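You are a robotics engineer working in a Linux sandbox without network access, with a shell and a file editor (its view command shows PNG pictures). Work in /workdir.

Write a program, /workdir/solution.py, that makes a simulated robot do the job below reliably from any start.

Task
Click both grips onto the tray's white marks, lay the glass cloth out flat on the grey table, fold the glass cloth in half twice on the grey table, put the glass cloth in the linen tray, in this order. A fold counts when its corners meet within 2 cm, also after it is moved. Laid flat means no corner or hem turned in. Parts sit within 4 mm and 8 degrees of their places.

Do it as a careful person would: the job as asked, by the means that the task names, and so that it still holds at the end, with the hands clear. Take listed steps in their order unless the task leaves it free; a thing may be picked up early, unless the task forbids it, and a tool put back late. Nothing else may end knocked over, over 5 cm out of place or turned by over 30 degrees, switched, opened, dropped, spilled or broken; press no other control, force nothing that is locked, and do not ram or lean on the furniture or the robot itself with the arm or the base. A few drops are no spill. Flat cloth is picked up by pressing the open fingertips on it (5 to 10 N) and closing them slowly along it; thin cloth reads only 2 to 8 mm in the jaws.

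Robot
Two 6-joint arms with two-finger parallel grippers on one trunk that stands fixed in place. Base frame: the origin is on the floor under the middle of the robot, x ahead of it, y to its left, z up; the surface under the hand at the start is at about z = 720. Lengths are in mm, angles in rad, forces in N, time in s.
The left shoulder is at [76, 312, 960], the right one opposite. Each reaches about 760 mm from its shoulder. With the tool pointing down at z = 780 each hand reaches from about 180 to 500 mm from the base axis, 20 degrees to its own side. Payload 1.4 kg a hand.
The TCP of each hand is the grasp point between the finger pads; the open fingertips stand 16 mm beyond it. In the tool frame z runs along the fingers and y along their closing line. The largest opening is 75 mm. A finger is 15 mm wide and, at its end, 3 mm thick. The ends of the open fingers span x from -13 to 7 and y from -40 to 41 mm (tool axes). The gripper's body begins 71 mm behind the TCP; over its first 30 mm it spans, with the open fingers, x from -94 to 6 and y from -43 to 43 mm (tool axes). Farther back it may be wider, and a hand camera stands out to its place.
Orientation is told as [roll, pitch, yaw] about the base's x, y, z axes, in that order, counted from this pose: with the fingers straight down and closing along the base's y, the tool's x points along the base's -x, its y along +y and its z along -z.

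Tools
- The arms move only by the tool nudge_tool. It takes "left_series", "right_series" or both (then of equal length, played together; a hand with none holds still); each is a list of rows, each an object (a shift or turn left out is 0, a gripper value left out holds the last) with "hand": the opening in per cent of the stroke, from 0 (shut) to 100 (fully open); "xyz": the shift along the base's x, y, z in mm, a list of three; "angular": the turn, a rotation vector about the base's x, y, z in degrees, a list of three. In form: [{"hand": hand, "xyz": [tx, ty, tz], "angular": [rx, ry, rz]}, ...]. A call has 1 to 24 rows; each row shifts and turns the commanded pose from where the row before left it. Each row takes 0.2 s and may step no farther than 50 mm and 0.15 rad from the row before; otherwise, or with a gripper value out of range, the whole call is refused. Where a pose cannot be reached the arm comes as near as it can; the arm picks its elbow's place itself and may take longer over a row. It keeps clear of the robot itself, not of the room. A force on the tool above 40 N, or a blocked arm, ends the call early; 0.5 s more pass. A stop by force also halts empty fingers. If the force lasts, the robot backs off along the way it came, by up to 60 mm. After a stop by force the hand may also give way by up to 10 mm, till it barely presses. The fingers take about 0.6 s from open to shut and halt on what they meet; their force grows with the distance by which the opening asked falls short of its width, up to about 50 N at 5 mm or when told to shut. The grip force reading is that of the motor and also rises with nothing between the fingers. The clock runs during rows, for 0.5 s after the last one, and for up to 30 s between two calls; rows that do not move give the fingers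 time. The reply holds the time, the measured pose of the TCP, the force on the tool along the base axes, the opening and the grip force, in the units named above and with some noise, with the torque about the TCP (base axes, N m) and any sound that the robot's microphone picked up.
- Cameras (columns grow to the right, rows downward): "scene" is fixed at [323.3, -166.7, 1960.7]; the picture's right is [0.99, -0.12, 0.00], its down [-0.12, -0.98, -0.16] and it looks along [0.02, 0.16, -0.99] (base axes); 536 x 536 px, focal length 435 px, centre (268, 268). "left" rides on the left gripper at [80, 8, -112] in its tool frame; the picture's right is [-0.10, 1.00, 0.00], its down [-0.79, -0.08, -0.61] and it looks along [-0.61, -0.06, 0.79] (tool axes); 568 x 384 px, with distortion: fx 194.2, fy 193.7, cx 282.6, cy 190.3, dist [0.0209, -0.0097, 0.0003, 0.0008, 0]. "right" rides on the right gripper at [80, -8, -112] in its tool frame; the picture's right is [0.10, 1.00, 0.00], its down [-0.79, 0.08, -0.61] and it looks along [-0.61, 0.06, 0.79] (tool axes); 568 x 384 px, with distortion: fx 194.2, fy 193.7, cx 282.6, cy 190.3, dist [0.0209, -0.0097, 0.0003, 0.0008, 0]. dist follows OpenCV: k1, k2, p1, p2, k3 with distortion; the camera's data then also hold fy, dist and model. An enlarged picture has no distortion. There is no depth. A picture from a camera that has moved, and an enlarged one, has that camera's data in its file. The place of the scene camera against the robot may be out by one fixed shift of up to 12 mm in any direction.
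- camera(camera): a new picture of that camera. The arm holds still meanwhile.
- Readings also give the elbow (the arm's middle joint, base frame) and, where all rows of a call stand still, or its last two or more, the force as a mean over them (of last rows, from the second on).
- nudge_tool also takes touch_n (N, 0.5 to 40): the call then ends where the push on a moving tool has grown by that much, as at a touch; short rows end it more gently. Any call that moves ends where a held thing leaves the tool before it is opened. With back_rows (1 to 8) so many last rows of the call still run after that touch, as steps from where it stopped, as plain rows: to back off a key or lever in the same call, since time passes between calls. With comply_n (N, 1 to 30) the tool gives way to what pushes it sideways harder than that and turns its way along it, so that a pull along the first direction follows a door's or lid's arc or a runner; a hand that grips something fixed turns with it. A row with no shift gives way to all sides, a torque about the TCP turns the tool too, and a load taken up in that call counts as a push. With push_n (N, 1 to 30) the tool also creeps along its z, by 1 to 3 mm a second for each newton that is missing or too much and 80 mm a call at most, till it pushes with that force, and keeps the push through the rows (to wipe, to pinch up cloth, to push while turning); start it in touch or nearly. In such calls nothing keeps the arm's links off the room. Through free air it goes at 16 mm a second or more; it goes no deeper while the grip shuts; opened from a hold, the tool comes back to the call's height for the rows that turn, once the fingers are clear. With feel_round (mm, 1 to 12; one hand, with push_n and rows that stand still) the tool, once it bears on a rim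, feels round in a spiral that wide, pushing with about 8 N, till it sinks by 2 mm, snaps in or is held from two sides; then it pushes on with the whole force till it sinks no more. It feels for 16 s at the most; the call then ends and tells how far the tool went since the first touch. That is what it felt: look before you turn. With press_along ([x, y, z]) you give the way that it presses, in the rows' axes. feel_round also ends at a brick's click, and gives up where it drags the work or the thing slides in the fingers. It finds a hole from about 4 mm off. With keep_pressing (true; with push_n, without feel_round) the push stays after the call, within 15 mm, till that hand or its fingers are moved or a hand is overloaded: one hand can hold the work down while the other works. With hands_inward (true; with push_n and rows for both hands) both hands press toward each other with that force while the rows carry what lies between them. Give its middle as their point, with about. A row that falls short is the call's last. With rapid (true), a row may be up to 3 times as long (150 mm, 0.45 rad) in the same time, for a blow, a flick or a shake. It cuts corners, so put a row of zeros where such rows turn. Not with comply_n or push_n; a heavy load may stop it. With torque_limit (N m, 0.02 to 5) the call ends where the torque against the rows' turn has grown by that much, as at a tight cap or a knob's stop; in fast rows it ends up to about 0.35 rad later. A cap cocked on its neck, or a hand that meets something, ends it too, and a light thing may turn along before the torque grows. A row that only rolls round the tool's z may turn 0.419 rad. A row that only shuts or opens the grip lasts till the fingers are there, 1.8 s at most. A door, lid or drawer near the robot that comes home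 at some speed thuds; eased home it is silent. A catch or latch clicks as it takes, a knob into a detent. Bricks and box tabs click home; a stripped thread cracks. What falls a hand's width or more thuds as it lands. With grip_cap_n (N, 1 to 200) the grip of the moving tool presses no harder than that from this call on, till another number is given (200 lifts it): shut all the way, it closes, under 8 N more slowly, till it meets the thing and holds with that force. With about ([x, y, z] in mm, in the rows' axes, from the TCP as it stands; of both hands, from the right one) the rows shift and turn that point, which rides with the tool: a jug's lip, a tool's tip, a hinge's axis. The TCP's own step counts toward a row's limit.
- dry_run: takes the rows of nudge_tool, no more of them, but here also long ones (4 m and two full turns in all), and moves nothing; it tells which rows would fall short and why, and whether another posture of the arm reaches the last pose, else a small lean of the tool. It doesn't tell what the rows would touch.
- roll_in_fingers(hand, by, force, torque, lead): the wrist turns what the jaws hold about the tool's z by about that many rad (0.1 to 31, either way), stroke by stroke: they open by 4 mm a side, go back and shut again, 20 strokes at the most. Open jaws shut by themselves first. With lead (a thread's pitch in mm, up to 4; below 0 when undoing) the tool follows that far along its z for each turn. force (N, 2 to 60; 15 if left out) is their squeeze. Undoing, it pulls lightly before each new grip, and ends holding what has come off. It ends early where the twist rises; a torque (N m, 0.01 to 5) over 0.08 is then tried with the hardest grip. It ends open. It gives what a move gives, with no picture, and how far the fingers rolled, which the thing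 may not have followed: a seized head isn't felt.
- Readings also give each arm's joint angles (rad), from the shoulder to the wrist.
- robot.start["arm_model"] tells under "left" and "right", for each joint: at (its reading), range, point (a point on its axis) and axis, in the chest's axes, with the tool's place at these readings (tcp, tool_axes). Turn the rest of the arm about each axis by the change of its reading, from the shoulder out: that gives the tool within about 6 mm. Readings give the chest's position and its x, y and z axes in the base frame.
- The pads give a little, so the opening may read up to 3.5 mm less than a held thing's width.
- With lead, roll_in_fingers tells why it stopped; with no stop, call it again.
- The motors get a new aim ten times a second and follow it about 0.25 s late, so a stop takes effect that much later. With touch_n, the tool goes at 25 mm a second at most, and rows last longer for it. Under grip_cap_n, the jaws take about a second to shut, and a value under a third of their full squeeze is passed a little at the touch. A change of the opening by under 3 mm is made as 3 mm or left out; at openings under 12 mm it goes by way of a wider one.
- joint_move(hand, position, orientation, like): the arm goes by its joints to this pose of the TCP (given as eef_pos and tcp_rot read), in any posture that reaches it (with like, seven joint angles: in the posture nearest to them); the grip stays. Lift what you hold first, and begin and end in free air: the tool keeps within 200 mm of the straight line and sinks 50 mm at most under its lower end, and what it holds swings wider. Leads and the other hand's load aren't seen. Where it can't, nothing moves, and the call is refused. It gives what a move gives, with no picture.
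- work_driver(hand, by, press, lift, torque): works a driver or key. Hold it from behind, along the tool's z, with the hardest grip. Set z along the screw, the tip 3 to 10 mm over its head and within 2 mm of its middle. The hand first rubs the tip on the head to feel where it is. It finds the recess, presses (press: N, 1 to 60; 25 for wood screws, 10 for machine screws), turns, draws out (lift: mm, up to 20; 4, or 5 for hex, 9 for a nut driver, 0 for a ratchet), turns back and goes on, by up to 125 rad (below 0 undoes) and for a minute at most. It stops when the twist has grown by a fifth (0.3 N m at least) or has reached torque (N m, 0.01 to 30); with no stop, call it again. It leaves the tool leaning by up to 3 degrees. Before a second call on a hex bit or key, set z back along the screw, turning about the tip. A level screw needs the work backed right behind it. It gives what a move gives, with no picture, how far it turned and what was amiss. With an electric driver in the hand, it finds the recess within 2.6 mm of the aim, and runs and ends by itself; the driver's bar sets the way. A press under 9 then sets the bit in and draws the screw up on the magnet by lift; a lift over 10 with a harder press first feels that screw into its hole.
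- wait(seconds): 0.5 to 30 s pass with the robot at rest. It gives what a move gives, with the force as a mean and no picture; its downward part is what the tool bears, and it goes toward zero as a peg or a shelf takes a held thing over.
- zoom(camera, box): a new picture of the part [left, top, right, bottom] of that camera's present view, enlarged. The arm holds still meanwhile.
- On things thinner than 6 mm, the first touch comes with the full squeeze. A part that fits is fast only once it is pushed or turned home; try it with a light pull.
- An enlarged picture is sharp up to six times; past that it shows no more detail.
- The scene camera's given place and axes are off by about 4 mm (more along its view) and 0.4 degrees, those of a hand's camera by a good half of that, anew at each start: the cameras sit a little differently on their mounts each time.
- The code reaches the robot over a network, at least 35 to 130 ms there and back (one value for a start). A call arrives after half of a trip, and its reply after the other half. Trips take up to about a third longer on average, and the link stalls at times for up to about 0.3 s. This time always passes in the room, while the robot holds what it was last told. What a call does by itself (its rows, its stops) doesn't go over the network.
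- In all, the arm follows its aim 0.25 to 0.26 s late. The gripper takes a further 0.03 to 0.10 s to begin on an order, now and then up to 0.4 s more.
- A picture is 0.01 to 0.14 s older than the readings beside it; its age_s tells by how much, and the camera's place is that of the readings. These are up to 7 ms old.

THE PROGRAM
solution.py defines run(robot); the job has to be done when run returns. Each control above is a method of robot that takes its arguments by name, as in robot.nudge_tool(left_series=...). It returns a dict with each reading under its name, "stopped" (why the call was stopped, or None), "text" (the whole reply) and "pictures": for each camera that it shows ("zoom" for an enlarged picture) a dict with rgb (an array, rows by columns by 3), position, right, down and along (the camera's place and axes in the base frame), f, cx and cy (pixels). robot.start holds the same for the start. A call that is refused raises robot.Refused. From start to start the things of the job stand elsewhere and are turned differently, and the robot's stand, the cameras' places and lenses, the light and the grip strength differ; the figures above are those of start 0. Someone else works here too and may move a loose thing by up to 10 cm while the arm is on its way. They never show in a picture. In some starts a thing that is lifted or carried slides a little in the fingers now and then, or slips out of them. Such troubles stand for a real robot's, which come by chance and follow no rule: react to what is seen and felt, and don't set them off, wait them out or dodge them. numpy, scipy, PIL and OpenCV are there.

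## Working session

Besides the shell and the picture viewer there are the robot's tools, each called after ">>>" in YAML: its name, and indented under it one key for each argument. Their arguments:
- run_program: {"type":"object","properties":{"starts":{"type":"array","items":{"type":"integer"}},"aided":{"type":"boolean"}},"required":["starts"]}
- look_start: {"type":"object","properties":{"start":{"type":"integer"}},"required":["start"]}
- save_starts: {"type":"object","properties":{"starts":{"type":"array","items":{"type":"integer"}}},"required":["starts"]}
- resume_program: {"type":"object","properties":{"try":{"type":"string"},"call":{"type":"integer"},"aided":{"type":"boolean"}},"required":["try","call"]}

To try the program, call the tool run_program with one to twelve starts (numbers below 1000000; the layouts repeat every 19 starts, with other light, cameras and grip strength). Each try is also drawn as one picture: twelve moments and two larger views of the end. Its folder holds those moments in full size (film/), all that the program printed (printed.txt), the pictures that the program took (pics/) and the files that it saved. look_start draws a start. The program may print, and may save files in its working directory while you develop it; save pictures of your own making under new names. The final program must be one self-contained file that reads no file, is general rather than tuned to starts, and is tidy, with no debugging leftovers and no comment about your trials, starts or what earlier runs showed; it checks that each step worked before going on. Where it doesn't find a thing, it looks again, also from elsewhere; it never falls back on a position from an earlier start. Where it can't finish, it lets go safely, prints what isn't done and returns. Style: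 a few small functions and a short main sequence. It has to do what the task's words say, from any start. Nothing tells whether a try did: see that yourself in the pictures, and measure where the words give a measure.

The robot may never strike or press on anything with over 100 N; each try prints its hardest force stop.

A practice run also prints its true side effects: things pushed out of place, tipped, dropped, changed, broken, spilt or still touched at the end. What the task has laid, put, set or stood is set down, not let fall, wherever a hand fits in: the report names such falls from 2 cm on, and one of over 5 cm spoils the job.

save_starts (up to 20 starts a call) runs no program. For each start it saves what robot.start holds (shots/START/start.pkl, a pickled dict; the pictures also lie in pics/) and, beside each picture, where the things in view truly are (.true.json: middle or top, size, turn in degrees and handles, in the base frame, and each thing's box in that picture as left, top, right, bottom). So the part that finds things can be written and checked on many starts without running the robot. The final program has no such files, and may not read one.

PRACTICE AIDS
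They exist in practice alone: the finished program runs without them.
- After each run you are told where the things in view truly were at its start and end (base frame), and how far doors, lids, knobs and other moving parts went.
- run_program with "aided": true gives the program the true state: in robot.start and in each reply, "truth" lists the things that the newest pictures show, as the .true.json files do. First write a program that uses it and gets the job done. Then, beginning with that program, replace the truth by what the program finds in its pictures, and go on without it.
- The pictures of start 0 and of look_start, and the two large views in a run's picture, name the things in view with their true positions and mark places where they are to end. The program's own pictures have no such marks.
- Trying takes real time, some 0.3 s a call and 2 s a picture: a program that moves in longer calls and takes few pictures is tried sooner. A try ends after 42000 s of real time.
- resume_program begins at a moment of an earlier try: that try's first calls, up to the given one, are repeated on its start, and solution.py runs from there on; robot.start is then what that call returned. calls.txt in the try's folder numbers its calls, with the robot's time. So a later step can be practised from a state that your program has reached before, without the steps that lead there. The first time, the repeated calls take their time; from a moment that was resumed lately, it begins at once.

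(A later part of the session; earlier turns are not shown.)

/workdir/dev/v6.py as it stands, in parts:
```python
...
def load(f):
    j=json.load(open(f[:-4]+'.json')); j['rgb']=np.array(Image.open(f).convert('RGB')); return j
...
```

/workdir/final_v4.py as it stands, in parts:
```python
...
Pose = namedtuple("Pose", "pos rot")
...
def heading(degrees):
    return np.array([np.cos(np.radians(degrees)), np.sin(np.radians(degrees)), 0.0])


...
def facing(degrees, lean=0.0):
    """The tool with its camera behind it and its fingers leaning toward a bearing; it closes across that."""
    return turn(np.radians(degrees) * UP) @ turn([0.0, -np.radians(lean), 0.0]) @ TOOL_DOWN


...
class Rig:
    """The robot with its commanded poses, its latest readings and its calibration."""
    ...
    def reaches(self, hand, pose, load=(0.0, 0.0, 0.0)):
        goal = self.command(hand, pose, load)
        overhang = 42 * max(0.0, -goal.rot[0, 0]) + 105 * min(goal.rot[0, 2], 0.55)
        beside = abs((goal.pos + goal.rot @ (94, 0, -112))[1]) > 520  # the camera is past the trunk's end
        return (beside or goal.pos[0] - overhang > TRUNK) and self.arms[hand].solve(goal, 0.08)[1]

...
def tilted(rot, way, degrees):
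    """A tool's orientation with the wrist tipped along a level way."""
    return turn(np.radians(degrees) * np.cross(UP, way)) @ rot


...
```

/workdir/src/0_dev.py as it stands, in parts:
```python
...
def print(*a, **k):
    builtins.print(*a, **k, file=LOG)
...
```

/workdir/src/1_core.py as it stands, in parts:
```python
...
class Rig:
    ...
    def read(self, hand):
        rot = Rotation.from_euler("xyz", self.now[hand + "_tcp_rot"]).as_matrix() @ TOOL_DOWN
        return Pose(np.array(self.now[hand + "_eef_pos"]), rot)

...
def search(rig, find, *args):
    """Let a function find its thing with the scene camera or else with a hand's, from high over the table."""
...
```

View /workdir/m.png

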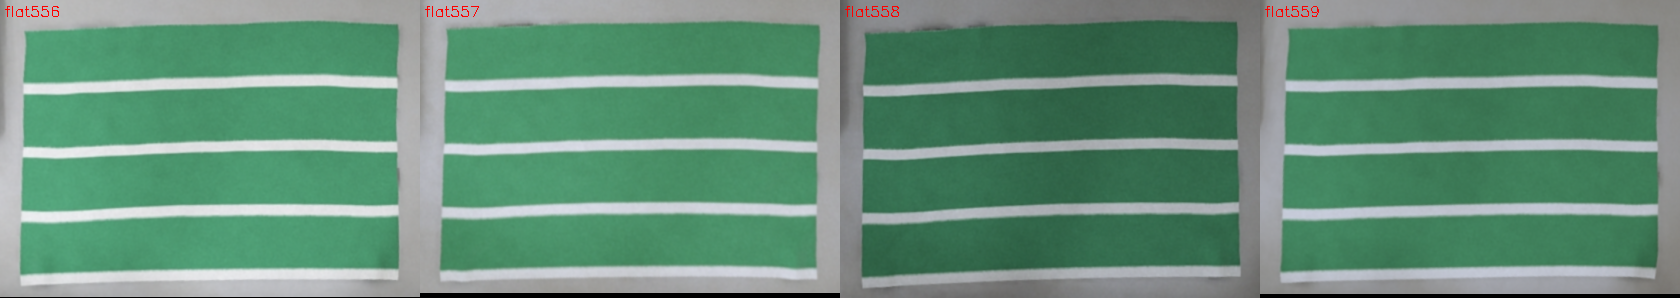

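>>> run_program:
  starts: [555,201,202,203,204,205,206,207,208,209,210,211]
  aided: true

```text
start 555: the program ran to its end; ended at 102 s after 108 calls; force stops 0; side effects: none; picture: runs/225_start555/film.png
truly, at the start (base frame, mm): linen tray middle [390.0, 259.0, 740.0], turned -89.0 degrees; tray grip middle [339.0, 278.0, 736.0], turned -89.0 degrees; tray grip middle [440.0, 240.0, 736.0], turned -89.0 degrees; glass cloth middle [439.0, -268.0, 738.0], its own corners [[384.0, -154.0, 721.0], [526.0, -178.0, 721.0], [432.0, -300.0, 743.0], [275.0, -360.0, 722.0]], 30% lying open; grey table top [547.0, -61.0, 720.0], turned -90.0 degrees; linen tray top [390.0, 259.0, 725.0], turned 1.0 degrees
truly, at the end (base frame, mm): linen tray middle [402.0, 266.0, 740.0], turned -89.0 degrees; tray grip middle [239.0, 263.0, 759.0], turned -90.0 degrees; tray grip middle [565.0, 268.0, 759.0], turned -90.0 degrees; glass cloth middle [439.0, -268.0, 738.0], its own corners [[384.0, -154.0, 721.0], [526.0, -178.0, 721.0], [432.0, -300.0, 743.0], [275.0, -360.0, 722.0]], 30% lying open; grey table top [547.0, -61.0, 720.0], turned -90.0 degrees; linen tray top [402.0, 266.0, 725.0], turned 1.0 degrees

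start 201: the program ran to its end; ended at 105 s after 105 calls; force stops 0; side effects: none; picture: runs/225_start201/film.png
truly, at the start (base frame, mm): linen tray middle [392.0, 298.0, 740.0], turned -86.0 degrees; tray grip middle [341.0, 314.0, 736.0], turned -86.0 degrees; tray grip middle [443.0, 281.0, 736.0], turned -86.0 degrees; glass cloth middle [439.0, -218.0, 738.0], its own corners [[384.0, -104.0, 721.0], [526.0, -128.0, 721.0], [432.0, -250.0, 743.0], [275.0, -310.0, 722.0]], 30% lying open; grey table top [547.0, -11.0, 720.0], turned -90.0 degrees; linen tray top [392.0, 298.0, 725.0], turned 4.0 degrees
truly, at the end (base frame, mm): linen tray middle [389.0, 298.0, 740.0], turned -87.0 degrees; tray grip middle [226.0, 289.0, 759.0], turned -86.0 degrees; tray grip middle [552.0, 308.0, 759.0], turned -87.0 degrees; glass cloth middle [439.0, -218.0, 738.0], its own corners [[384.0, -104.0, 721.0], [526.0, -128.0, 721.0], [432.0, -250.0, 743.0], [275.0, -310.0, 722.0]], 30% lying open; grey table top [547.0, -11.0, 720.0], turned -90.0 degrees; linen tray top [389.0, 298.0, 725.0], turned 3.0 degrees

start 202: the program ran to its end; ended at 82 s after 85 calls; force stops 0; side effects: none; picture: runs/225_start202/film.png
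truly, at the start (base frame, mm): linen tray middle [499.0, 259.0, 740.0], turned -95.0 degrees; tray grip middle [451.0, 283.0, 736.0], turned -95.0 degrees; tray grip middle [547.0, 234.0, 736.0], turned -95.0 degrees; glass cloth middle [539.0, -268.0, 738.0], its own corners [[484.0, -154.0, 721.0], [626.0, -178.0, 721.0], [532.0, -300.0, 743.0], [375.0, -360.0, 722.0]], 30% lying open; grey table top [647.0, -61.0, 720.0], turned -90.0 degrees; linen tray top [499.0, 259.0, 725.0], turned -5.0 degrees
truly, at the end (base frame, mm): linen tray middle [391.0, 262.0, 740.0], turned -94.0 degrees; tray grip middle [229.0, 275.0, 759.0], turned -94.0 degrees; tray grip middle [554.0, 250.0, 759.0], turned -94.0 degrees; glass cloth middle [539.0, -268.0, 738.0], its own corners [[484.0, -154.0, 721.0], [626.0, -178.0, 721.0], [532.0, -300.0, 743.0], [375.0, -360.0, 722.0]], 30% lying open; grey table top [647.0, -61.0, 720.0], turned -90.0 degrees; linen tray top [391.0, 262.0, 725.0], turned -4.0 degrees

start 203: the program ran to its end; ended at 98 s after 103 calls; force stops 1, the hardest at 40 N; side effects: none; picture: runs/225_start203/film.png
truly, at the start (base frame, mm): linen tray middle [394.0, 358.0, 740.0], turned -94.0 degrees; tray grip middle [346.0, 382.0, 736.0], turned -94.0 degrees; tray grip middle [443.0, 335.0, 736.0], turned -94.0 degrees; glass cloth middle [439.0, -168.0, 738.0], its own corners [[384.0, -54.0, 721.0], [526.0, -78.0, 721.0], [432.0, -200.0, 743.0], [275.0, -260.0, 722.0]], 30% lying open; grey table top [547.0, 39.0, 720.0], turned -90.0 degrees; linen tray top [394.0, 358.0, 725.0], turned -4.0 degrees
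truly, at the end (base frame, mm): linen tray middle [390.0, 362.0, 740.0], turned -93.0 degrees; tray grip middle [228.0, 372.0, 759.0], turned -93.0 degrees; tray grip middle [553.0, 352.0, 759.0], turned -94.0 degrees; glass cloth middle [439.0, -168.0, 738.0], its own corners [[384.0, -54.0, 721.0], [526.0, -78.0, 721.0], [432.0, -200.0, 743.0], [275.0, -260.0, 722.0]], 30% lying open; grey table top [547.0, 39.0, 720.0], turned -90.0 degrees; linen tray top [390.0, 362.0, 725.0], turned -3.0 degrees

start 204: the program ran to its end; ended at 96 s after 89 calls; force stops 0; side effects: none; picture: runs/225_start204/film.png
truly, at the start (base frame, mm): linen tray middle [449.0, 234.0, 740.0], turned -84.0 degrees; tray grip middle [398.0, 249.0, 736.0], turned -84.0 degrees; tray grip middle [501.0, 220.0, 736.0], turned -84.0 degrees; glass cloth middle [489.0, -268.0, 738.0], its own corners [[434.0, -154.0, 721.0], [576.0, -178.0, 721.0], [482.0, -300.0, 743.0], [325.0, -360.0, 722.0]], 30% lying open; grey table top [597.0, -61.0, 720.0], turned -90.0 degrees; linen tray top [449.0, 234.0, 725.0], turned 6.0 degrees
truly, at the end (base frame, mm): linen tray middle [393.0, 237.0, 740.0], turned -85.0 degrees; tray grip middle [230.0, 221.0, 759.0], turned -85.0 degrees; tray grip middle [555.0, 252.0, 759.0], turned -84.0 degrees; glass cloth middle [489.0, -268.0, 738.0], its own corners [[434.0, -154.0, 721.0], [576.0, -178.0, 721.0], [482.0, -300.0, 743.0], [325.0, -360.0, 722.0]], 30% lying open; grey table top [597.0, -61.0, 720.0], turned -90.0 degrees; linen tray top [393.0, 237.0, 725.0], turned 5.0 degrees

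start 205: the program ran to its end; ended at 89 s after 85 calls; force stops 0; side effects: none; picture: runs/225_start205/film.png
truly, at the start (base frame, mm): linen tray middle [442.0, 255.0, 740.0], turned -89.0 degrees; tray grip middle [392.0, 273.0, 736.0], turned -89.0 degrees; tray grip middle [493.0, 236.0, 736.0], turned -89.0 degrees; glass cloth middle [489.0, -268.0, 738.0], its own corners [[434.0, -154.0, 721.0], [576.0, -178.0, 721.0], [482.0, -300.0, 743.0], [325.0, -360.0, 722.0]], 30% lying open; grey table top [597.0, -61.0, 720.0], turned -90.0 degrees; linen tray top [442.0, 255.0, 725.0], turned 1.0 degrees
truly, at the end (base frame, mm): linen tray middle [399.0, 262.0, 740.0], turned -88.0 degrees; tray grip middle [236.0, 255.0, 759.0], turned -87.0 degrees; tray grip middle [561.0, 268.0, 759.0], turned -88.0 degrees; glass cloth middle [489.0, -268.0, 738.0], its own corners [[434.0, -154.0, 721.0], [576.0, -178.0, 721.0], [482.0, -300.0, 743.0], [325.0, -360.0, 722.0]], 30% lying open; grey table top [597.0, -61.0, 720.0], turned -90.0 degrees; linen tray top [399.0, 262.0, 725.0], turned 2.0 degrees

start 206: the program ran to its end; ended at 96 s after 105 calls; force stops 0; side effects: none; picture: runs/225_start206/film.png
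truly, at the start (base frame, mm): linen tray middle [400.0, 364.0, 740.0], turned -94.0 degrees; tray grip middle [352.0, 388.0, 736.0], turned -94.0 degrees; tray grip middle [448.0, 340.0, 736.0], turned -94.0 degrees; glass cloth middle [439.0, -168.0, 738.0], its own corners [[384.0, -54.0, 721.0], [526.0, -78.0, 721.0], [432.0, -200.0, 743.0], [275.0, -260.0, 722.0]], 30% lying open; grey table top [547.0, 39.0, 720.0], turned -90.0 degrees; linen tray top [400.0, 364.0, 725.0], turned -4.0 degrees
truly, at the end (base frame, mm): linen tray middle [391.0, 368.0, 740.0], turned -95.0 degrees; tray grip middle [229.0, 381.0, 759.0], turned -94.0 degrees; tray grip middle [554.0, 355.0, 759.0], turned -94.0 degrees; glass cloth middle [439.0, -168.0, 738.0], its own corners [[384.0, -54.0, 721.0], [526.0, -78.0, 721.0], [432.0, -200.0, 743.0], [275.0, -260.0, 722.0]], 30% lying open; grey table top [547.0, 39.0, 720.0], turned -90.0 degrees; linen tray top [391.0, 368.0, 725.0], turned -5.0 degrees

start 207: the program ran to its end; ended at 185 s after 176 calls; force stops 0; side effects: none; picture: runs/225_start207/film.png
truly, at the start (base frame, mm): linen tray middle [397.0, 372.0, 740.0], turned -91.0 degrees; tray grip middle [348.0, 393.0, 736.0], turned -91.0 degrees; tray grip middle [447.0, 351.0, 736.0], turned -91.0 degrees; glass cloth middle [439.0, -168.0, 738.0], its own corners [[384.0, -54.0, 721.0], [526.0, -78.0, 721.0], [432.0, -200.0, 743.0], [275.0, -260.0, 722.0]], 30% lying open; grey table top [547.0, 39.0, 720.0], turned -90.0 degrees; linen tray top [397.0, 372.0, 725.0], turned -1.0 degrees
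truly, at the end (base frame, mm): linen tray middle [382.0, 391.0, 740.0], turned -87.0 degrees; tray grip middle [219.0, 382.0, 759.0], turned -87.0 degrees; tray grip middle [545.0, 400.0, 759.0], turned -87.0 degrees; glass cloth middle [439.0, -168.0, 738.0], its own corners [[384.0, -54.0, 721.0], [526.0, -78.0, 721.0], [432.0, -200.0, 743.0], [275.0, -260.0, 722.0]], 30% lying open; grey table top [547.0, 39.0, 720.0], turned -90.0 degrees; linen tray top [382.0, 391.0, 725.0], turned 3.0 degrees

start 208: the program ran to its end; ended at 85 s after 85 calls; force stops 0; side effects: none; picture: runs/225_start208/film.png
truly, at the start (base frame, mm): linen tray middle [442.0, 273.0, 740.0], turned -90.0 degrees; tray grip middle [392.0, 293.0, 736.0], turned -90.0 degrees; tray grip middle [492.0, 253.0, 736.0], turned -90.0 degrees; glass cloth middle [489.0, -268.0, 738.0], its own corners [[434.0, -154.0, 721.0], [576.0, -178.0, 721.0], [482.0, -300.0, 743.0], [325.0, -360.0, 722.0]], 30% lying open; grey table top [597.0, -61.0, 720.0], turned -90.0 degrees; linen tray top [442.0, 273.0, 725.0], turned 0.0 degrees
truly, at the end (base frame, mm): linen tray middle [392.0, 279.0, 740.0], turned -88.0 degrees; tray grip middle [229.0, 273.0, 759.0], turned -88.0 degrees; tray grip middle [555.0, 286.0, 759.0], turned -88.0 degrees; glass cloth middle [489.0, -268.0, 738.0], its own corners [[434.0, -154.0, 721.0], [576.0, -178.0, 721.0], [482.0, -300.0, 743.0], [325.0, -360.0, 722.0]], 30% lying open; grey table top [597.0, -61.0, 720.0], turned -90.0 degrees; linen tray top [392.0, 279.0, 725.0], turned 2.0 degrees

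start 209: the program ran to its end; ended at 77 s after 83 calls; force stops 0; side effects: none; picture: runs/225_start209/film.png
truly, at the start (base frame, mm): linen tray middle [442.0, 261.0, 740.0], turned -90.0 degrees; tray grip middle [393.0, 281.0, 736.0], turned -90.0 degrees; tray grip middle [492.0, 241.0, 736.0], turned -90.0 degrees; glass cloth middle [489.0, -268.0, 738.0], its own corners [[434.0, -154.0, 721.0], [576.0, -178.0, 721.0], [482.0, -300.0, 743.0], [325.0, -360.0, 722.0]], 30% lying open; grey table top [597.0, -61.0, 720.0], turned -90.0 degrees; linen tray top [442.0, 261.0, 725.0], turned 0.0 degrees
truly, at the end (base frame, mm): linen tray middle [402.0, 261.0, 740.0], turned -88.0 degrees; tray grip middle [239.0, 257.0, 759.0], turned -89.0 degrees; tray grip middle [565.0, 266.0, 759.0], turned -88.0 degrees; glass cloth middle [489.0, -268.0, 738.0], its own corners [[434.0, -154.0, 721.0], [576.0, -178.0, 721.0], [482.0, -300.0, 743.0], [325.0, -360.0, 722.0]], 30% lying open; grey table top [597.0, -61.0, 720.0], turned -90.0 degrees; linen tray top [402.0, 261.0, 725.0], turned 2.0 degrees

start 210: the program ran to its end; ended at 85 s after 84 calls; force stops 0; side effects: none; picture: runs/225_start210/film.png
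truly, at the start (base frame, mm): linen tray middle [440.0, 248.0, 740.0], turned -91.0 degrees; tray grip middle [391.0, 270.0, 736.0], turned -91.0 degrees; tray grip middle [490.0, 227.0, 736.0], turned -91.0 degrees; glass cloth middle [489.0, -268.0, 738.0], its own corners [[434.0, -154.0, 721.0], [576.0, -178.0, 721.0], [482.0, -300.0, 743.0], [325.0, -360.0, 722.0]], 30% lying open; grey table top [597.0, -61.0, 720.0], turned -90.0 degrees; linen tray top [440.0, 248.0, 725.0], turned -1.0 degrees
truly, at the end (base frame, mm): linen tray middle [394.0, 254.0, 740.0], turned -90.0 degrees; tray grip middle [231.0, 254.0, 759.0], turned -90.0 degrees; tray grip middle [557.0, 254.0, 759.0], turned -90.0 degrees; glass cloth middle [489.0, -268.0, 738.0], its own corners [[434.0, -154.0, 721.0], [576.0, -178.0, 721.0], [482.0, -300.0, 743.0], [325.0, -360.0, 722.0]], 30% lying open; grey table top [597.0, -61.0, 720.0], turned -90.0 degrees; linen tray top [394.0, 254.0, 725.0], turned 0.0 degrees

start 211: the program ran to its end; ended at 107 s after 107 calls; force stops 0; side effects: none; picture: runs/225_start211/film.png
truly, at the start (base frame, mm): linen tray middle [405.0, 291.0, 740.0], turned -80.0 degrees; tray grip middle [352.0, 303.0, 736.0], turned -80.0 degrees; tray grip middle [457.0, 280.0, 736.0], turned -80.0 degrees; glass cloth middle [439.0, -218.0, 738.0], its own corners [[384.0, -104.0, 721.0], [526.0, -128.0, 721.0], [432.0, -250.0, 743.0], [275.0, -310.0, 722.0]], 30% lying open; grey table top [547.0, -11.0, 720.0], turned -90.0 degrees; linen tray top [405.0, 291.0, 725.0], turned 10.0 degrees
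truly, at the end (base frame, mm): linen tray middle [406.0, 295.0, 740.0], turned -79.0 degrees; tray grip middle [246.0, 264.0, 759.0], turned -79.0 degrees; tray grip middle [566.0, 326.0, 759.0], turned -80.0 degrees; glass cloth middle [439.0, -218.0, 738.0], its own corners [[384.0, -104.0, 721.0], [526.0, -128.0, 721.0], [432.0, -250.0, 743.0], [275.0, -310.0, 722.0]], 30% lying open; grey table top [547.0, -11.0, 720.0], turned -90.0 degrees; linen tray top [406.0, 295.0, 725.0], turned 11.0 degrees
```

```bash
cd /workdir && grep -v "        call" runs/225_start207/log.txt | cut -c1-190 | head -150; echo ------; grep -B6 -A6 "note" runs/225_start203/log.txt | cut -c1-220 | grep -B6 -A6 -i "stop\|force" | head -40
```

```text
   tray [392.3 382.7] -1.31 [([397.0, 372.0, 740.0], -1.0)]
   tray [392.4 382.6] -1.31 [([397.0, 372.0, 740.0], -1.0)]
   TRUE grip  in tray [-49.4  20.1] [725.0, 747.0] yaw 0.0 tilt 0 tray [397.0, 372.0] -1.0
   TRUE grip  in tray [ 50.4 -20.1] [725.0, 747.0] yaw 0.0 tilt 0 tray [397.0, 372.0] -1.0
   locate#1 left chg [ 3.8 15.8  2.2] [ 1.9 -1.1 -0. ] err [0. 0. 0.] [0. 0. 0.] sd [1.1 1.2 4.2] [0.9 0.4 0.3] fit 268 / 837 chi 1.4
   lifted t=14.4 left [312.2 505.6 766.4] lag [-2.5 -1.1 -6.4] [-0.2  0.5 -2.3] F [ 1.3  3.2 -6.3] w 3.9
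   slid [315.2 507.4 764. ] -> [350.2 507.4 764. ] t=17.2 left [346.6 506.1 769.2] lag [-12.5  -3.   -8.1] [-0.1  2.9 -1.3] F [-0.6  0.3 -5.1] w 3.9
   set t=18.0 left [350.2 508.  764.1] lag [-9.  -1.2 -2.3] [ 0.3  2.  -1.2] F [-1.8 -1.1 -1.4] w 3.6
   tray [437.  393.2] 2.83 [([440.0, 383.0, 740.0], 3.0)]
   TRUE grip  in tray [-50.   19.6] [725.0, 747.0] yaw 0.0 tilt 0 tray [440.0, 383.0] 3.0
   TRUE grip  in tray [ 50.  -20.6] [725.0, 747.0] yaw 0.0 tilt 0 tray [440.0, 383.0] 3.0
      grip [385.1 411.5 736. ] 13.1 78.6 92.7 0.14 1.01
      grip [487.7 376.4 736. ] 13.8 77.2 93.0 0.14 1.01
   locate#2 left chg [1.7 8.6 3.6] [-0.1 -0.9  4.8] err [ 5.2 14.   0.8] [ 1.6 -1.5 -0.1] sd [2.3 0.8 1.3] [0.3 0.6 0.2] fit 277 / 848 chi 1.9
   LOOSE 83 277
   locate#3 left chg [-1.5 -0.1 -0.4] [-0.1  0.   0.1] err [ 8.1 22.4  4. ] [ 1.4 -2.5  4.6] sd [2.  0.6 1.2] [0.3 0.6 0.2] fit 169 / 789 chi 0.4
      grip [390.1 413.6 736. ] 14.2 82.5 92.7 0.14 1.02
   locate#4 left chg [-5.1  0.8 -1.9] [ 0.3 -1.4 -0.3] err [ 7.3 20.2  2.4] [ 1.4 -2.4  4.8] sd [0.6 0.8 1.4] [0.4 0.3 0.2] fit 254 / 737 chi 7.2
      mark -0.1 0.54 1.07
      held 1.0 1.7 width 13.7 0.0
   locate#5 left chg [-0.1  1.2 -0.6] [ 0.3 -0.2  0.1] err [ 1.9 19.9 -0.7] [ 2.  -3.7  4.5] sd [0.5 1.1 1.5] [0.4 0.3 0.3] fit 248 / 541 chi 1.5
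   TRUE grip over in tray [-163.2   -0.5] [767.0, 790.0] yaw 0.0 tilt 1 tray [440.0, 383.0] 3.0
      in 0 2 [-0.1  0.9  4.7]
      press -0.5 9 [-0.7  3.1 -3.5] 5.4
      press -0.5 16 [-1.1  2.8 -4.1] 12.3
      press -0.5 22 [-1.2  2.5 -4.1] 20.7
      press -0.5 27 [-2.8  0.9 -5.1] 27.4
      press -0.5 2 [-0.4  1.9 -3.3] 0.0
   TRUE grip over in tray [-163.     3.5] [768.0, 791.0] yaw 0.0 tilt 1 tray [440.0, 383.0] 3.0
      in 0 2 [-0.1  0.7  5.4]
      press -3 9 [-0.7  4.  -3.9] 3.5
      press -3 16 [-0.6  3.3 -4. ] 10.7
      press -3 22 [-0.9  3.5 -4.1] 20.2
      press -3 27 [-1.1  2.9 -4.2] 26.0
      press -3 2 [-0.5  1.4 -2.4] -2.3
   TRUE grip over in tray [-163.4   -2.5] [768.0, 791.0] yaw 0.0 tilt 1 tray [440.0, 383.0] 3.0
      in 0 2 [0.8 0.1 3.7]
      press 2 9 [-0.5  1.4 -3. ] 6.2
   note: 65.6 ['heard: snap']
      press 2 16 [-0.6  2.  -3.9] 16.2
   tray [436.7 392.9] 2.86 [([440.0, 382.0, 740.0], 3.0)]
   TRUE grip  in tray [-163.2    0.5] [748.0, 770.0] yaw 0.0 tilt 0 tray [440.0, 382.0] 3.0
   TRUE grip  in tray [ 50.  -19.6] [725.0, 747.0] yaw 0.0 tilt 0 tray [440.0, 382.0] 3.0
   locate#6 left chg [ 1.2 -7.  -2.9] [-1.1  0.  -0.1] err [-4.  23.8  2.1] [ 2.2 -3.8  4.6] sd [0.4 0.5 1.3] [0.3 0.2 0.2] fit 416 / 645 chi 6.8
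   lifted t=81.6 left [350.2 510.6 764.9] lag [ 1.1 -1.5 -7.8] [-0.3 -0.   0.3] F [ 0.4  0.9 -5.2] w 3.6
   slid [350.7 511.8 764. ] -> [290.7 511.8 764. ] t=83.8 left [290.3 513.3 769.9] lag [ 3.   1.9 -4.7] [ 0.8 -0.3  1.5] F [-2.  -2.9 -2.8] w 3.6
   set t=84.6 left [290.9 515.2 764.9] lag [3.7 3.7 1.5] [ 0.8 -0.6  1.4] F [1.1 0.2 0.4] w 3.6
   tray [377.4 403. ] 3.09 [([381.0, 392.0, 740.0], 3.0)]
   TRUE grip  in tray [-163.3   -1.5] [748.0, 770.0] yaw 1.0 tilt 0 tray [381.0, 392.0] 3.0
   TRUE grip  in tray [ 50.  -19.6] [725.0, 747.0] yaw 0.0 tilt 0 tray [381.0, 392.0] 3.0
      grip [427.8 385.9 736. ] 13.5 77.6 93.3 0.14 1.01
      grip [210.7 399.9 736. ] 15.1 83.0 93.3 0.07 1.0
   locate#7 left chg [-0.9  1.  -0.7] [0.  0.2 0.4] err [ 3.  18.7 -0.9] [ 0.7 -4.1  4.6] sd [0.7 0.5 0.4] [0.2 0.2 0.2] fit 354 / 689 chi 0.6
   locate#8 left chg [0.3 0.6 0.4] [ 0.2 -0.  -0.1] err [ 1.8 19.6 -0.6] [ 0.7 -3.9  5. ] sd [0.7 0.5 0.5] [0.3 0.2 0.2] fit 228 / 628 chi 0.5
      grip [428.9 386.1 736. ] 13.5 80.1 93.2 0.14 1.02
   locate#9 left chg [-2.1 -1.4 -3.3] [-0.2  0.1 -0.4] err [ 4.1 22.1  0.9] [ 0.9 -3.9  4.8] sd [0.6 0.8 1.2] [0.4 0.2 0.3] fit 292 / 608 chi 4.7
      mark 0.1 0.51 1.04
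      held 3.5 1.2 width 14.2 0.07
   locate#10 left chg [ 0.4 -1.9 -1.5] [-0.4 -0.   0.1] err [ 4.4 22.  -1.8] [ 0.6 -3.8  4.4] sd [0.5 1.9 2.1] [0.6 0.4 0.4] fit 271 / 526 chi 1.7
   TRUE grip over in tray [-163.3   -1.5] [748.0, 770.0] yaw 1.0 tilt 0 tray [381.0, 392.0] 3.0
   TRUE grip over in tray [162.9  -6.5] [766.0, 789.0] yaw 0.0 tilt 1 tray [381.0, 392.0] 3.0
      in 0 2 [-2.2  0.   8.7]
      in 0 9 [-2.6  0.   7.3]
   TRUE grip over in tray [-163.3   -1.5] [748.0, 770.0] yaw 1.0 tilt 0 tray [381.0, 392.0] 3.0
   TRUE grip over in tray [162.9  -5.5] [769.0, 792.0] yaw 0.0 tilt 2 tray [381.0, 392.0] 3.0
      in 1.4 2 [-0.1  0.1  8.9]
      in 1.4 9 [-0.7 -0.   7.6]
   TRUE grip over in tray [-163.3   -1.5] [748.0, 770.0] yaw 1.0 tilt 0 tray [381.0, 392.0] 3.0
   TRUE grip over in tray [163.9  -6.6] [764.0, 787.0] yaw 0.0 tilt 1 tray [381.0, 392.0] 3.0
      in -1.4 2 [-1.8  0.3 -1.3]
      press -0.5 9 [-2.3 -0.  -4.1] 9.8
      press -0.5 16 [-3.2 -0.1 -4.9] 18.7
      press -0.5 22 [-5.2 -0.5 -6.8] 25.9
      press -0.5 27 [ -8.2  -0.6 -12.1] 31.2
      press -0.5 2 [-0.9 -0.3 -2.6] -0.5
   TRUE grip over in tray [-163.3   -1.5] [748.0, 770.0] yaw 1.0 tilt 0 tray [381.0, 392.0] 3.0
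   TRUE grip over in tray [160.9  -5.4] [765.0, 787.0] yaw 0.0 tilt 1 tray [381.0, 392.0] 3.0
      in 0 2 [-0.7 -0.7  6.3]
      press -3 9 [-1.1  0.1 -4.2] 11.1
      press -3 16 [-2.2  0.9 -5. ] 18.4
      press -3 22 [-3.5 -0.1 -6.2] 26.6
      press -3 27 [ -7.3   0.3 -12. ] 30.8
      press -3 2 [-0.3 -0.7 -3.2] 1.5
   TRUE grip over in tray [-163.3   -1.5] [748.0, 770.0] yaw 1.0 tilt 0 tray [381.0, 392.0] 3.0
   TRUE grip over in tray [162.8  -8.5] [766.0, 788.0] yaw 0.0 tilt 0 tray [381.0, 392.0] 3.0
      in 0 2 [-0.7  0.1  2.8]
      press 2 9 [-0.5  0.  -4.1] 7.4
      press 2 16 [-1.6  0.2 -4.6] 16.4
      press 2 22 [-2.7 -0.1 -6.1] 24.8
      press 2 27 [ -5.8  -0.6 -10.5] 29.4
      press 2 2 [-0.7 -0.9 -3.1] 0.3
   TRUE grip over in tray [-163.3   -1.5] [748.0, 770.0] yaw 1.0 tilt 0 tray [381.0, 392.0] 3.0
   TRUE grip over in tray [163.1  -1.5] [766.0, 788.0] yaw 0.0 tilt 0 tray [381.0, 392.0] 3.0
      in 0 2 [-1.1  1.2 -0.6]
      press -5.5 9 [-1.2  1.1 -3.4] 11.2
   note: 178.0 ['heard: snap']
      press -5.5 16 [-1.8  0.1 -4.7] 17.6
   tray [378.3 402.2] 3.03 [([382.0, 391.0, 740.0], 3.0)]
   TRUE grip  in tray [-163.2   -0.5] [748.0, 770.0] yaw 0.0 tilt 0 tray [382.0, 391.0] 3.0
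   TRUE grip  in tray [163.2   0.5] [748.0, 770.0] yaw 0.0 tilt 0 tray [382.0, 391.0] 3.0
------
   TRUE grip over in tray [163.5  -4.5] [766.0, 789.0] yaw -1.0 tilt 1 tray [390.0, 362.0] -3.0
        call 88.6 aim [551.5 347.5 769.6] read [553.4 348.1 773.5] F [-11.7  -2.1   1.9] w 13.2 j [-0.192, 1.185, 0.0, 0.813, 1.178, 1.546, 1.33]
      in 0 2 [-1.1  0.  -0.4]
        call 90.4 aim [536.4 350.9 735.9] read [553.5 349.3 771.4] F [8.8 2.7 9.4] w 13.2 j [-0.192, 1.196, 0.0, 0.801, 1.185, 1.552, 1.332]
      press -0.5 9 [-1.   1.2 -2.5] 9.4
        call 92.0 aim [521.4 354.3 707.3] read [554.4 349.5 771.9] F [ 3.8  2.  -0.4] w 13.2 j [-0.192, 1.203, 0.0, 0.785, 1.194, 1.55, 1.332]
   note: 92.0 ['heard: snap', 'stopped in row 5 (left hand): the force on the tool passed its limit at 40 N (the readings are from after the stop); the commanded pose is now the mea']
      press -0.5 16 [-0.1  1.4 -2. ] -0.4
        call 92.9 aim [554.4 349.5 773.9] read [554.4 349.8 771.7] F [-1.6  0.4  0.7] w 13.2 j [-0.192, 1.204, 0.0, 0.782, 1.194, 1.552, 1.332]
        call 93.9 aim [554.4 349.5 773.9] read [552.9 349.7 770.5] F [1.7 0.7 0.4] w 40.2 j [-0.192, 1.204, 0.0, 0.787, 1.197, 1.555, 1.333]
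        call 95.0 aim [553.5 348.1 834.9] read [551.3 348.6 831.9] F [-10.5  -2.2   0.5] w 40.2 j [-0.19, 1.175, 0.0, 0.6, 1.422, 1.553, 1.333]
        call 98.1 aim [182.4 528.7 964.7] read [183.5 529.4 964.1] F [2.6 3.8 0.8] w 40.2 j [-1.019, 0.124, 0.0, 1.758, 1.281, 1.541, -0.473]
   tray [384.9 347.4] -3.76 [([390.0, 362.0, 740.0], -3.0)]
```

```bash
cd /workdir && cat > dev/overs.py <<'EOF'
import sys,glob,re,numpy as np
for run in sys.argv[1:]:
    out=[]
    for f in sorted(glob.glob(f'/workdir/runs/{run}_start*/log.txt')):
        L=open(f).read().split('\n'); 
        for i,l in enumerate(L):
            if l.startswith('      held'):
                last=None
                for m in L[i+1:]:
                    if 'TRUE grip over' in m: last=m
                    if m.startswith('      in '): break
                if last:
                    a=[float(x) for x in re.search(r'in tray \[(.*?)\]',last).group(1).split()]
                    out.append((f.split('start')[1][:3],l.split()[1],np.sign(a[0]),round(abs(a[0])-163,1),a[1]))
    if out:
        print(run,[(o[0],o[1],o[3],o[4]) for o in out if o[2]<0]); print(run,[(o[0],o[1],o[3],o[4]) for o in out if o[2]>0])
EOF
python3 dev/overs.py 225; ls runs | cut -c1-3 | uniq -c | tail -32 | tr '\n' ' '
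```

```text
225 [('201', '-1.3', 0.4, -2.5), ('202', '0.5', -0.5, -1.2), ('203', '1.3', 0.3, -1.4), ('204', '0.3', -0.2, 1.0), ('205', '-0.5', -1.0, -1.2), ('206', '0.5', 0.3, -3.2), ('207', '1.0', 0.2, -0.5), ('208', '-0.0', -1.0, -2.0), ('209', '-0.2', -2.0, -1.0), ('210', '0.2', -1.0, 0.2), ('211', '-2.0', 0.4, 0.4), ('555', '1.5', -2.0, -2.0)]
225 [('201', '-0.8', -0.8, 0.5), ('202', '0.8', 1.4, -0.5), ('203', '2.2', 0.5, -4.5), ('204', '1.3', -1.0, 4.9), ('205', '0.5', 0.2, 3.3), ('206', '2.5', 0.7, -4.6), ('207', '3.5', -0.1, -6.5), ('208', '1.0', 1.2, 3.3), ('209', '0.3', -0.9, 1.3), ('210', '0.5', -1.0, 2.0), ('211', '-1.5', -1.8, 1.3), ('555', '0.7', 0.0, 1.2)]
      1 193       1 194      12 195      12 196      12 197      12 198      12 199       1 200       1 201       1 202       1 203      12 204      12 205      12 206       4 207       6 208       6 209      12 210       1 211       1 212       1 213       1 214       1 215       1 216       1 217       1 218       1 219       1 220       1 221       1 223       2 224      12 225 
```

```bash
cd /workdir && python3 dev/overs.py 195 196 197 198 199 204 205 | cut -c1-420
```

```text
195 [('127', '0.0', 1.5, -1.3), ('143', '0.8', 0.1, -1.5), ('144', '0.2', -0.9, -2.2), ('147', '-1.7', -1.0, -1.1), ('148', '1.0', 1.0, -1.1), ('149', '1.3', -0.5, -1.2), ('150', '-1.0', 0.2, 0.5), ('151', '0.7', -1.0, -2.0), ('152', '0.2', -1.0, -2.0), ('153', '1.0', -1.0, 0.2), ('154', '-0.8', 0.5, 0.8), ('155', '1.0', 0.1, -1.5)]
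195 [('127', '0.7', -0.6, -0.7), ('143', '0.7', -2.9, -1.4), ('144', '-1.0', 0.2, -0.5), ('147', '0.5', -0.2, 1.4), ('148', '-1.5', 0.3, 1.5), ('149', '3.5', 0.5, -1.6), ('150', '-0.7', 0.0, -6.4), ('151', '-0.5', 1.0, 0.1), ('152', '0.5', -1.0, 4.0), ('153', '0.3', 2.1, 4.1), ('154', '-1.2', 0.1, 3.3), ('155', '-2.2', -1.0, 2.7)]
197 [('147', '0.5', -1.1, -0.1), ('156', '0.8', -1.0, -1.8), ('157', '-0.8', 0.9, -0.7), ('158', '-1.3', -1.0, 0.2), ('159', '2.5', 0.1, -0.7), ('160', '0.8', 0.2, 0.5), ('161', '0.2', 1.1, -0.7), ('162', '-0.0', -0.7, -1.3), ('163', '-0.3', 0.4, -2.5), ('164', '-0.3', -1.4, -0.1), ('165', '1.8', 0.5, -1.3), ('522', '0.5', 0.1, -0.7)]
197 [('147', '0.5', -0.1, 2.3), ('156', '-0.2', 1.0, 2.0), ('157', '-0.7', -0.5, 0.6), ('158', '1.7', 0.0, -2.8), ('159', '-0.5', 0.0, 3.7), ('160', '0.5', -3.0, 4.1), ('161', '-0.7', -2.0, 3.8), ('162', '0.3', -0.6, 0.3), ('163', '0.2', -0.6, 2.5), ('164', '-0.0', -0.5, 1.2), ('165', '1.2', -2.6, -0.8), ('522', '-0.2', 0.0, 3.0)]
198 [('147', '-1.0', 0.0, -1.0), ('156', '0.0', 0.0, -2.8), ('166', '-0.0', 0.8, 1.1), ('167', '2.0', -0.9, -2.2), ('168', '0.5', -0.3, -2.0), ('169', '1.3', 0.2, -0.5), ('170', '-1.8', 0.0, -2.0), ('171', '0.5', 0.0, -2.0), ('172', '0.5', -1.0, 0.2), ('173', '0.0', 0.3, 1.8), ('174', '0.0', 0.2, -0.5), ('175', '0.3', -1.0, -1.0)]
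198 [('147', '0.5', -0.2, 1.4), ('156', '1.5', 1.0, 1.1), ('166', '-0.2', -0.4, 0.4), ('167', '1.5', -0.8, 2.3), ('168', '0.8', -1.4, -2.7), ('169', '0.5', -1.0, -5.3), ('170', '0.5', 1.1, 4.1), ('171', '-0.5', -0.9, 3.2), ('172', '-1.5', -1.0, 2.0), ('173', '-0.3', -0.6, 2.6), ('174', '-0.0', -1.0, -3.0), ('175', '1.5', -1.9, 1.4)]
204 [('176', '0.2', -0.2, -1.5), ('177', '1.0', 0.1, -0.7), ('178', '1.3', 0.1, -1.5), ('179', '2.0', 0.2, 0.5), ('180', '-1.2', 0.0, -1.7), ('181', '1.5', 0.2, 0.5), ('182', '-0.7', -0.7, -1.5), ('183', '-0.5', -1.4, -0.1), ('184', '-0.2', -0.3, 0.8), ('185', '1.0', 0.9, 0.1), ('187', '0.0', 0.4, 0.6), ('188', '-0.5', 0.0, -1.7)]
204 [('176', '-0.5', -1.5, 0.5), ('177', '2.3', -1.0, -0.2), ('178', '2.0', -1.9, 0.6), ('179', '-0.5', -3.0, 1.3), ('180', '0.0', -2.0, 4.0), ('181', '3.0', 0.2, -2.3), ('182', '0.5', -1.6, 0.7), ('183', '-1.2', -0.7, 1.3), ('184', '1.7', 0.6, -3.6), ('185', '0.7', -1.2, 1.5), ('187', '-1.7', -1.8, 0.4), ('188', '-2.0', -0.9, -3.2)]
205 [('189', '0.0', 0.0, -2.0), ('190', '1.0', 0.0, -2.0), ('191', '0.5', -1.0, 1.2), ('192', '0.0', -0.4, -0.8), ('193', '0.2', -0.9, -1.5), ('194', '-2.8', -1.9, 0.4), ('195', '-1.2', -0.1, -0.5), ('196', '3.5', 0.0, -2.7), ('197', '2.2', -0.9, -1.5), ('198', '0.0', 1.2, -0.4), ('199', '0.5', -1.0, -2.7), ('200', '1.5', -0.8, -0.5)]
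205 [('189', '-0.5', -0.9, 0.3), ('190', '-0.0', -1.9, 3.2), ('191', '1.0', -2.0, -1.0), ('192', '-2.0', -0.2, 1.8), ('193', '-0.5', -0.9, 0.7), ('194', '-0.3', -1.0, 2.8), ('195', '0.8', -0.2, -1.4), ('196', '1.5', 0.0, 0.0), ('197', '1.5', -2.0, 1.6), ('198', '-2.5', -2.2, 2.0), ('199', '-0.3', -1.0, -0.2), ('200', '0.3', -0.9, 0.7)]
```

```bash
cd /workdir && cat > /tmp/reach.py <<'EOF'
import pickle,glob,sys,numpy as np
sys.path.insert(0,'/workdir')
import final_v4 as S
from final_v4 import *
st=pickle.load(open(sorted(glob.glob('/workdir/shots/*/start.pkl'))[0],'rb'))
class R: start=st
rig=Rig(R)
arm=rig.arms['left']; print(arm.low,arm.high)
for tilt in (66,72):
  for yaw in (90,-90):
    print('tilt',tilt,'yaw',yaw)
    for y in (-50,50,120,220,300,390):
        print(y,[x for x in range(380,760,20) if rig.reaches('left',Pose(np.array([x,y,747.]),tilted(facing(yaw),heading(180),tilt))) and rig.reaches('left',Pose(np.array([x,y,800.]),tilted(facing(yaw),heading(180),tilt)))], 'upright',max([x for x in range(300,760,10) if rig.reaches('left',Pose(np.array([x,y,800.]),facing(yaw)))] or [0]))
EOF
python3 /tmp/reach.py
```

```text
[-2.58309 -1.53589  0.03491 -1.53589  0.03491 -2.05949] [3.01942 2.05949 3.05433 1.53589 3.10669 2.05949]
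tilt 66 yaw 90
-50 [500, 520, 540, 560, 580, 600, 620, 640, 660, 680, 700] upright 0
50 [420, 440, 460, 480, 500, 520, 540, 560, 580, 600, 620, 640, 660, 680, 700, 720, 740] upright 540
120 [460, 480, 500, 520, 540, 560, 580, 600, 620, 640, 660, 680, 700, 720, 740] upright 560
220 [520, 540, 560, 580, 600, 620, 640, 660, 680, 700, 720, 740] upright 580
300 [520, 540, 560, 580, 600, 620, 640, 660, 680, 700, 720, 740] upright 580
390 [480, 500, 520, 540, 560, 580, 600, 620, 640, 660, 680, 700, 720, 740] upright 570
tilt 66 yaw -90
-50 [380, 400, 420, 440, 460, 480, 500, 520, 540, 560, 580, 600, 620, 640] upright 410
50 [380, 400, 420, 440, 460, 480, 500, 520, 540, 560, 580, 600, 620, 640, 660, 680, 700, 720] upright 490
120 [380, 400, 420, 440, 460, 480, 500, 520, 540, 560, 580, 600, 620, 640, 660, 680, 700, 720, 740] upright 530
220 [480, 500, 520, 540, 560, 580, 600, 620, 640, 660, 680, 700, 720, 740] upright 570
300 [520, 540, 560, 580, 600, 620, 640, 660, 680, 700, 720, 740] upright 580
390 [520, 540, 560, 580, 600, 620, 640, 660, 680, 700, 720, 740] upright 580
tilt 72 yaw 90
-50 [440, 460, 480, 500, 520, 540, 560, 580, 600, 620, 640, 660, 680, 700] upright 0
50 [460, 480, 500, 520, 540, 560, 580, 600, 620, 640, 660, 680, 700, 720, 740] upright 540
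120 [520, 540, 560, 580, 600, 620, 640, 660, 680, 700, 720, 740] upright 560
220 [560, 580, 600, 620, 640, 660, 680, 700, 720, 740] upright 580
300 [560, 580, 600, 620, 640, 660, 680, 700, 720, 740] upright 580
390 [540, 560, 580, 600, 620, 640, 660, 680, 700, 720, 740] upright 570
tilt 72 yaw -90
-50 [380, 400, 420, 440, 460, 480, 500, 520, 540, 560, 580, 600, 620, 640] upright 410
50 [380, 400, 420, 440, 460, 480, 500, 520, 540, 560, 580, 600, 620, 640, 660, 680, 700, 720] upright 490
120 [420, 440, 460, 480, 500, 520, 540, 560, 580, 600, 620, 640, 660, 680, 700, 720, 740] upright 530
220 [540, 560, 580, 600, 620, 640, 660, 680, 700, 720, 740] upright 570
300 [560, 580, 600, 620, 640, 660, 680, 700, 720, 740] upright 580
390 [560, 580, 600, 620, 640, 660, 680, 700, 720, 740] upright 580
```

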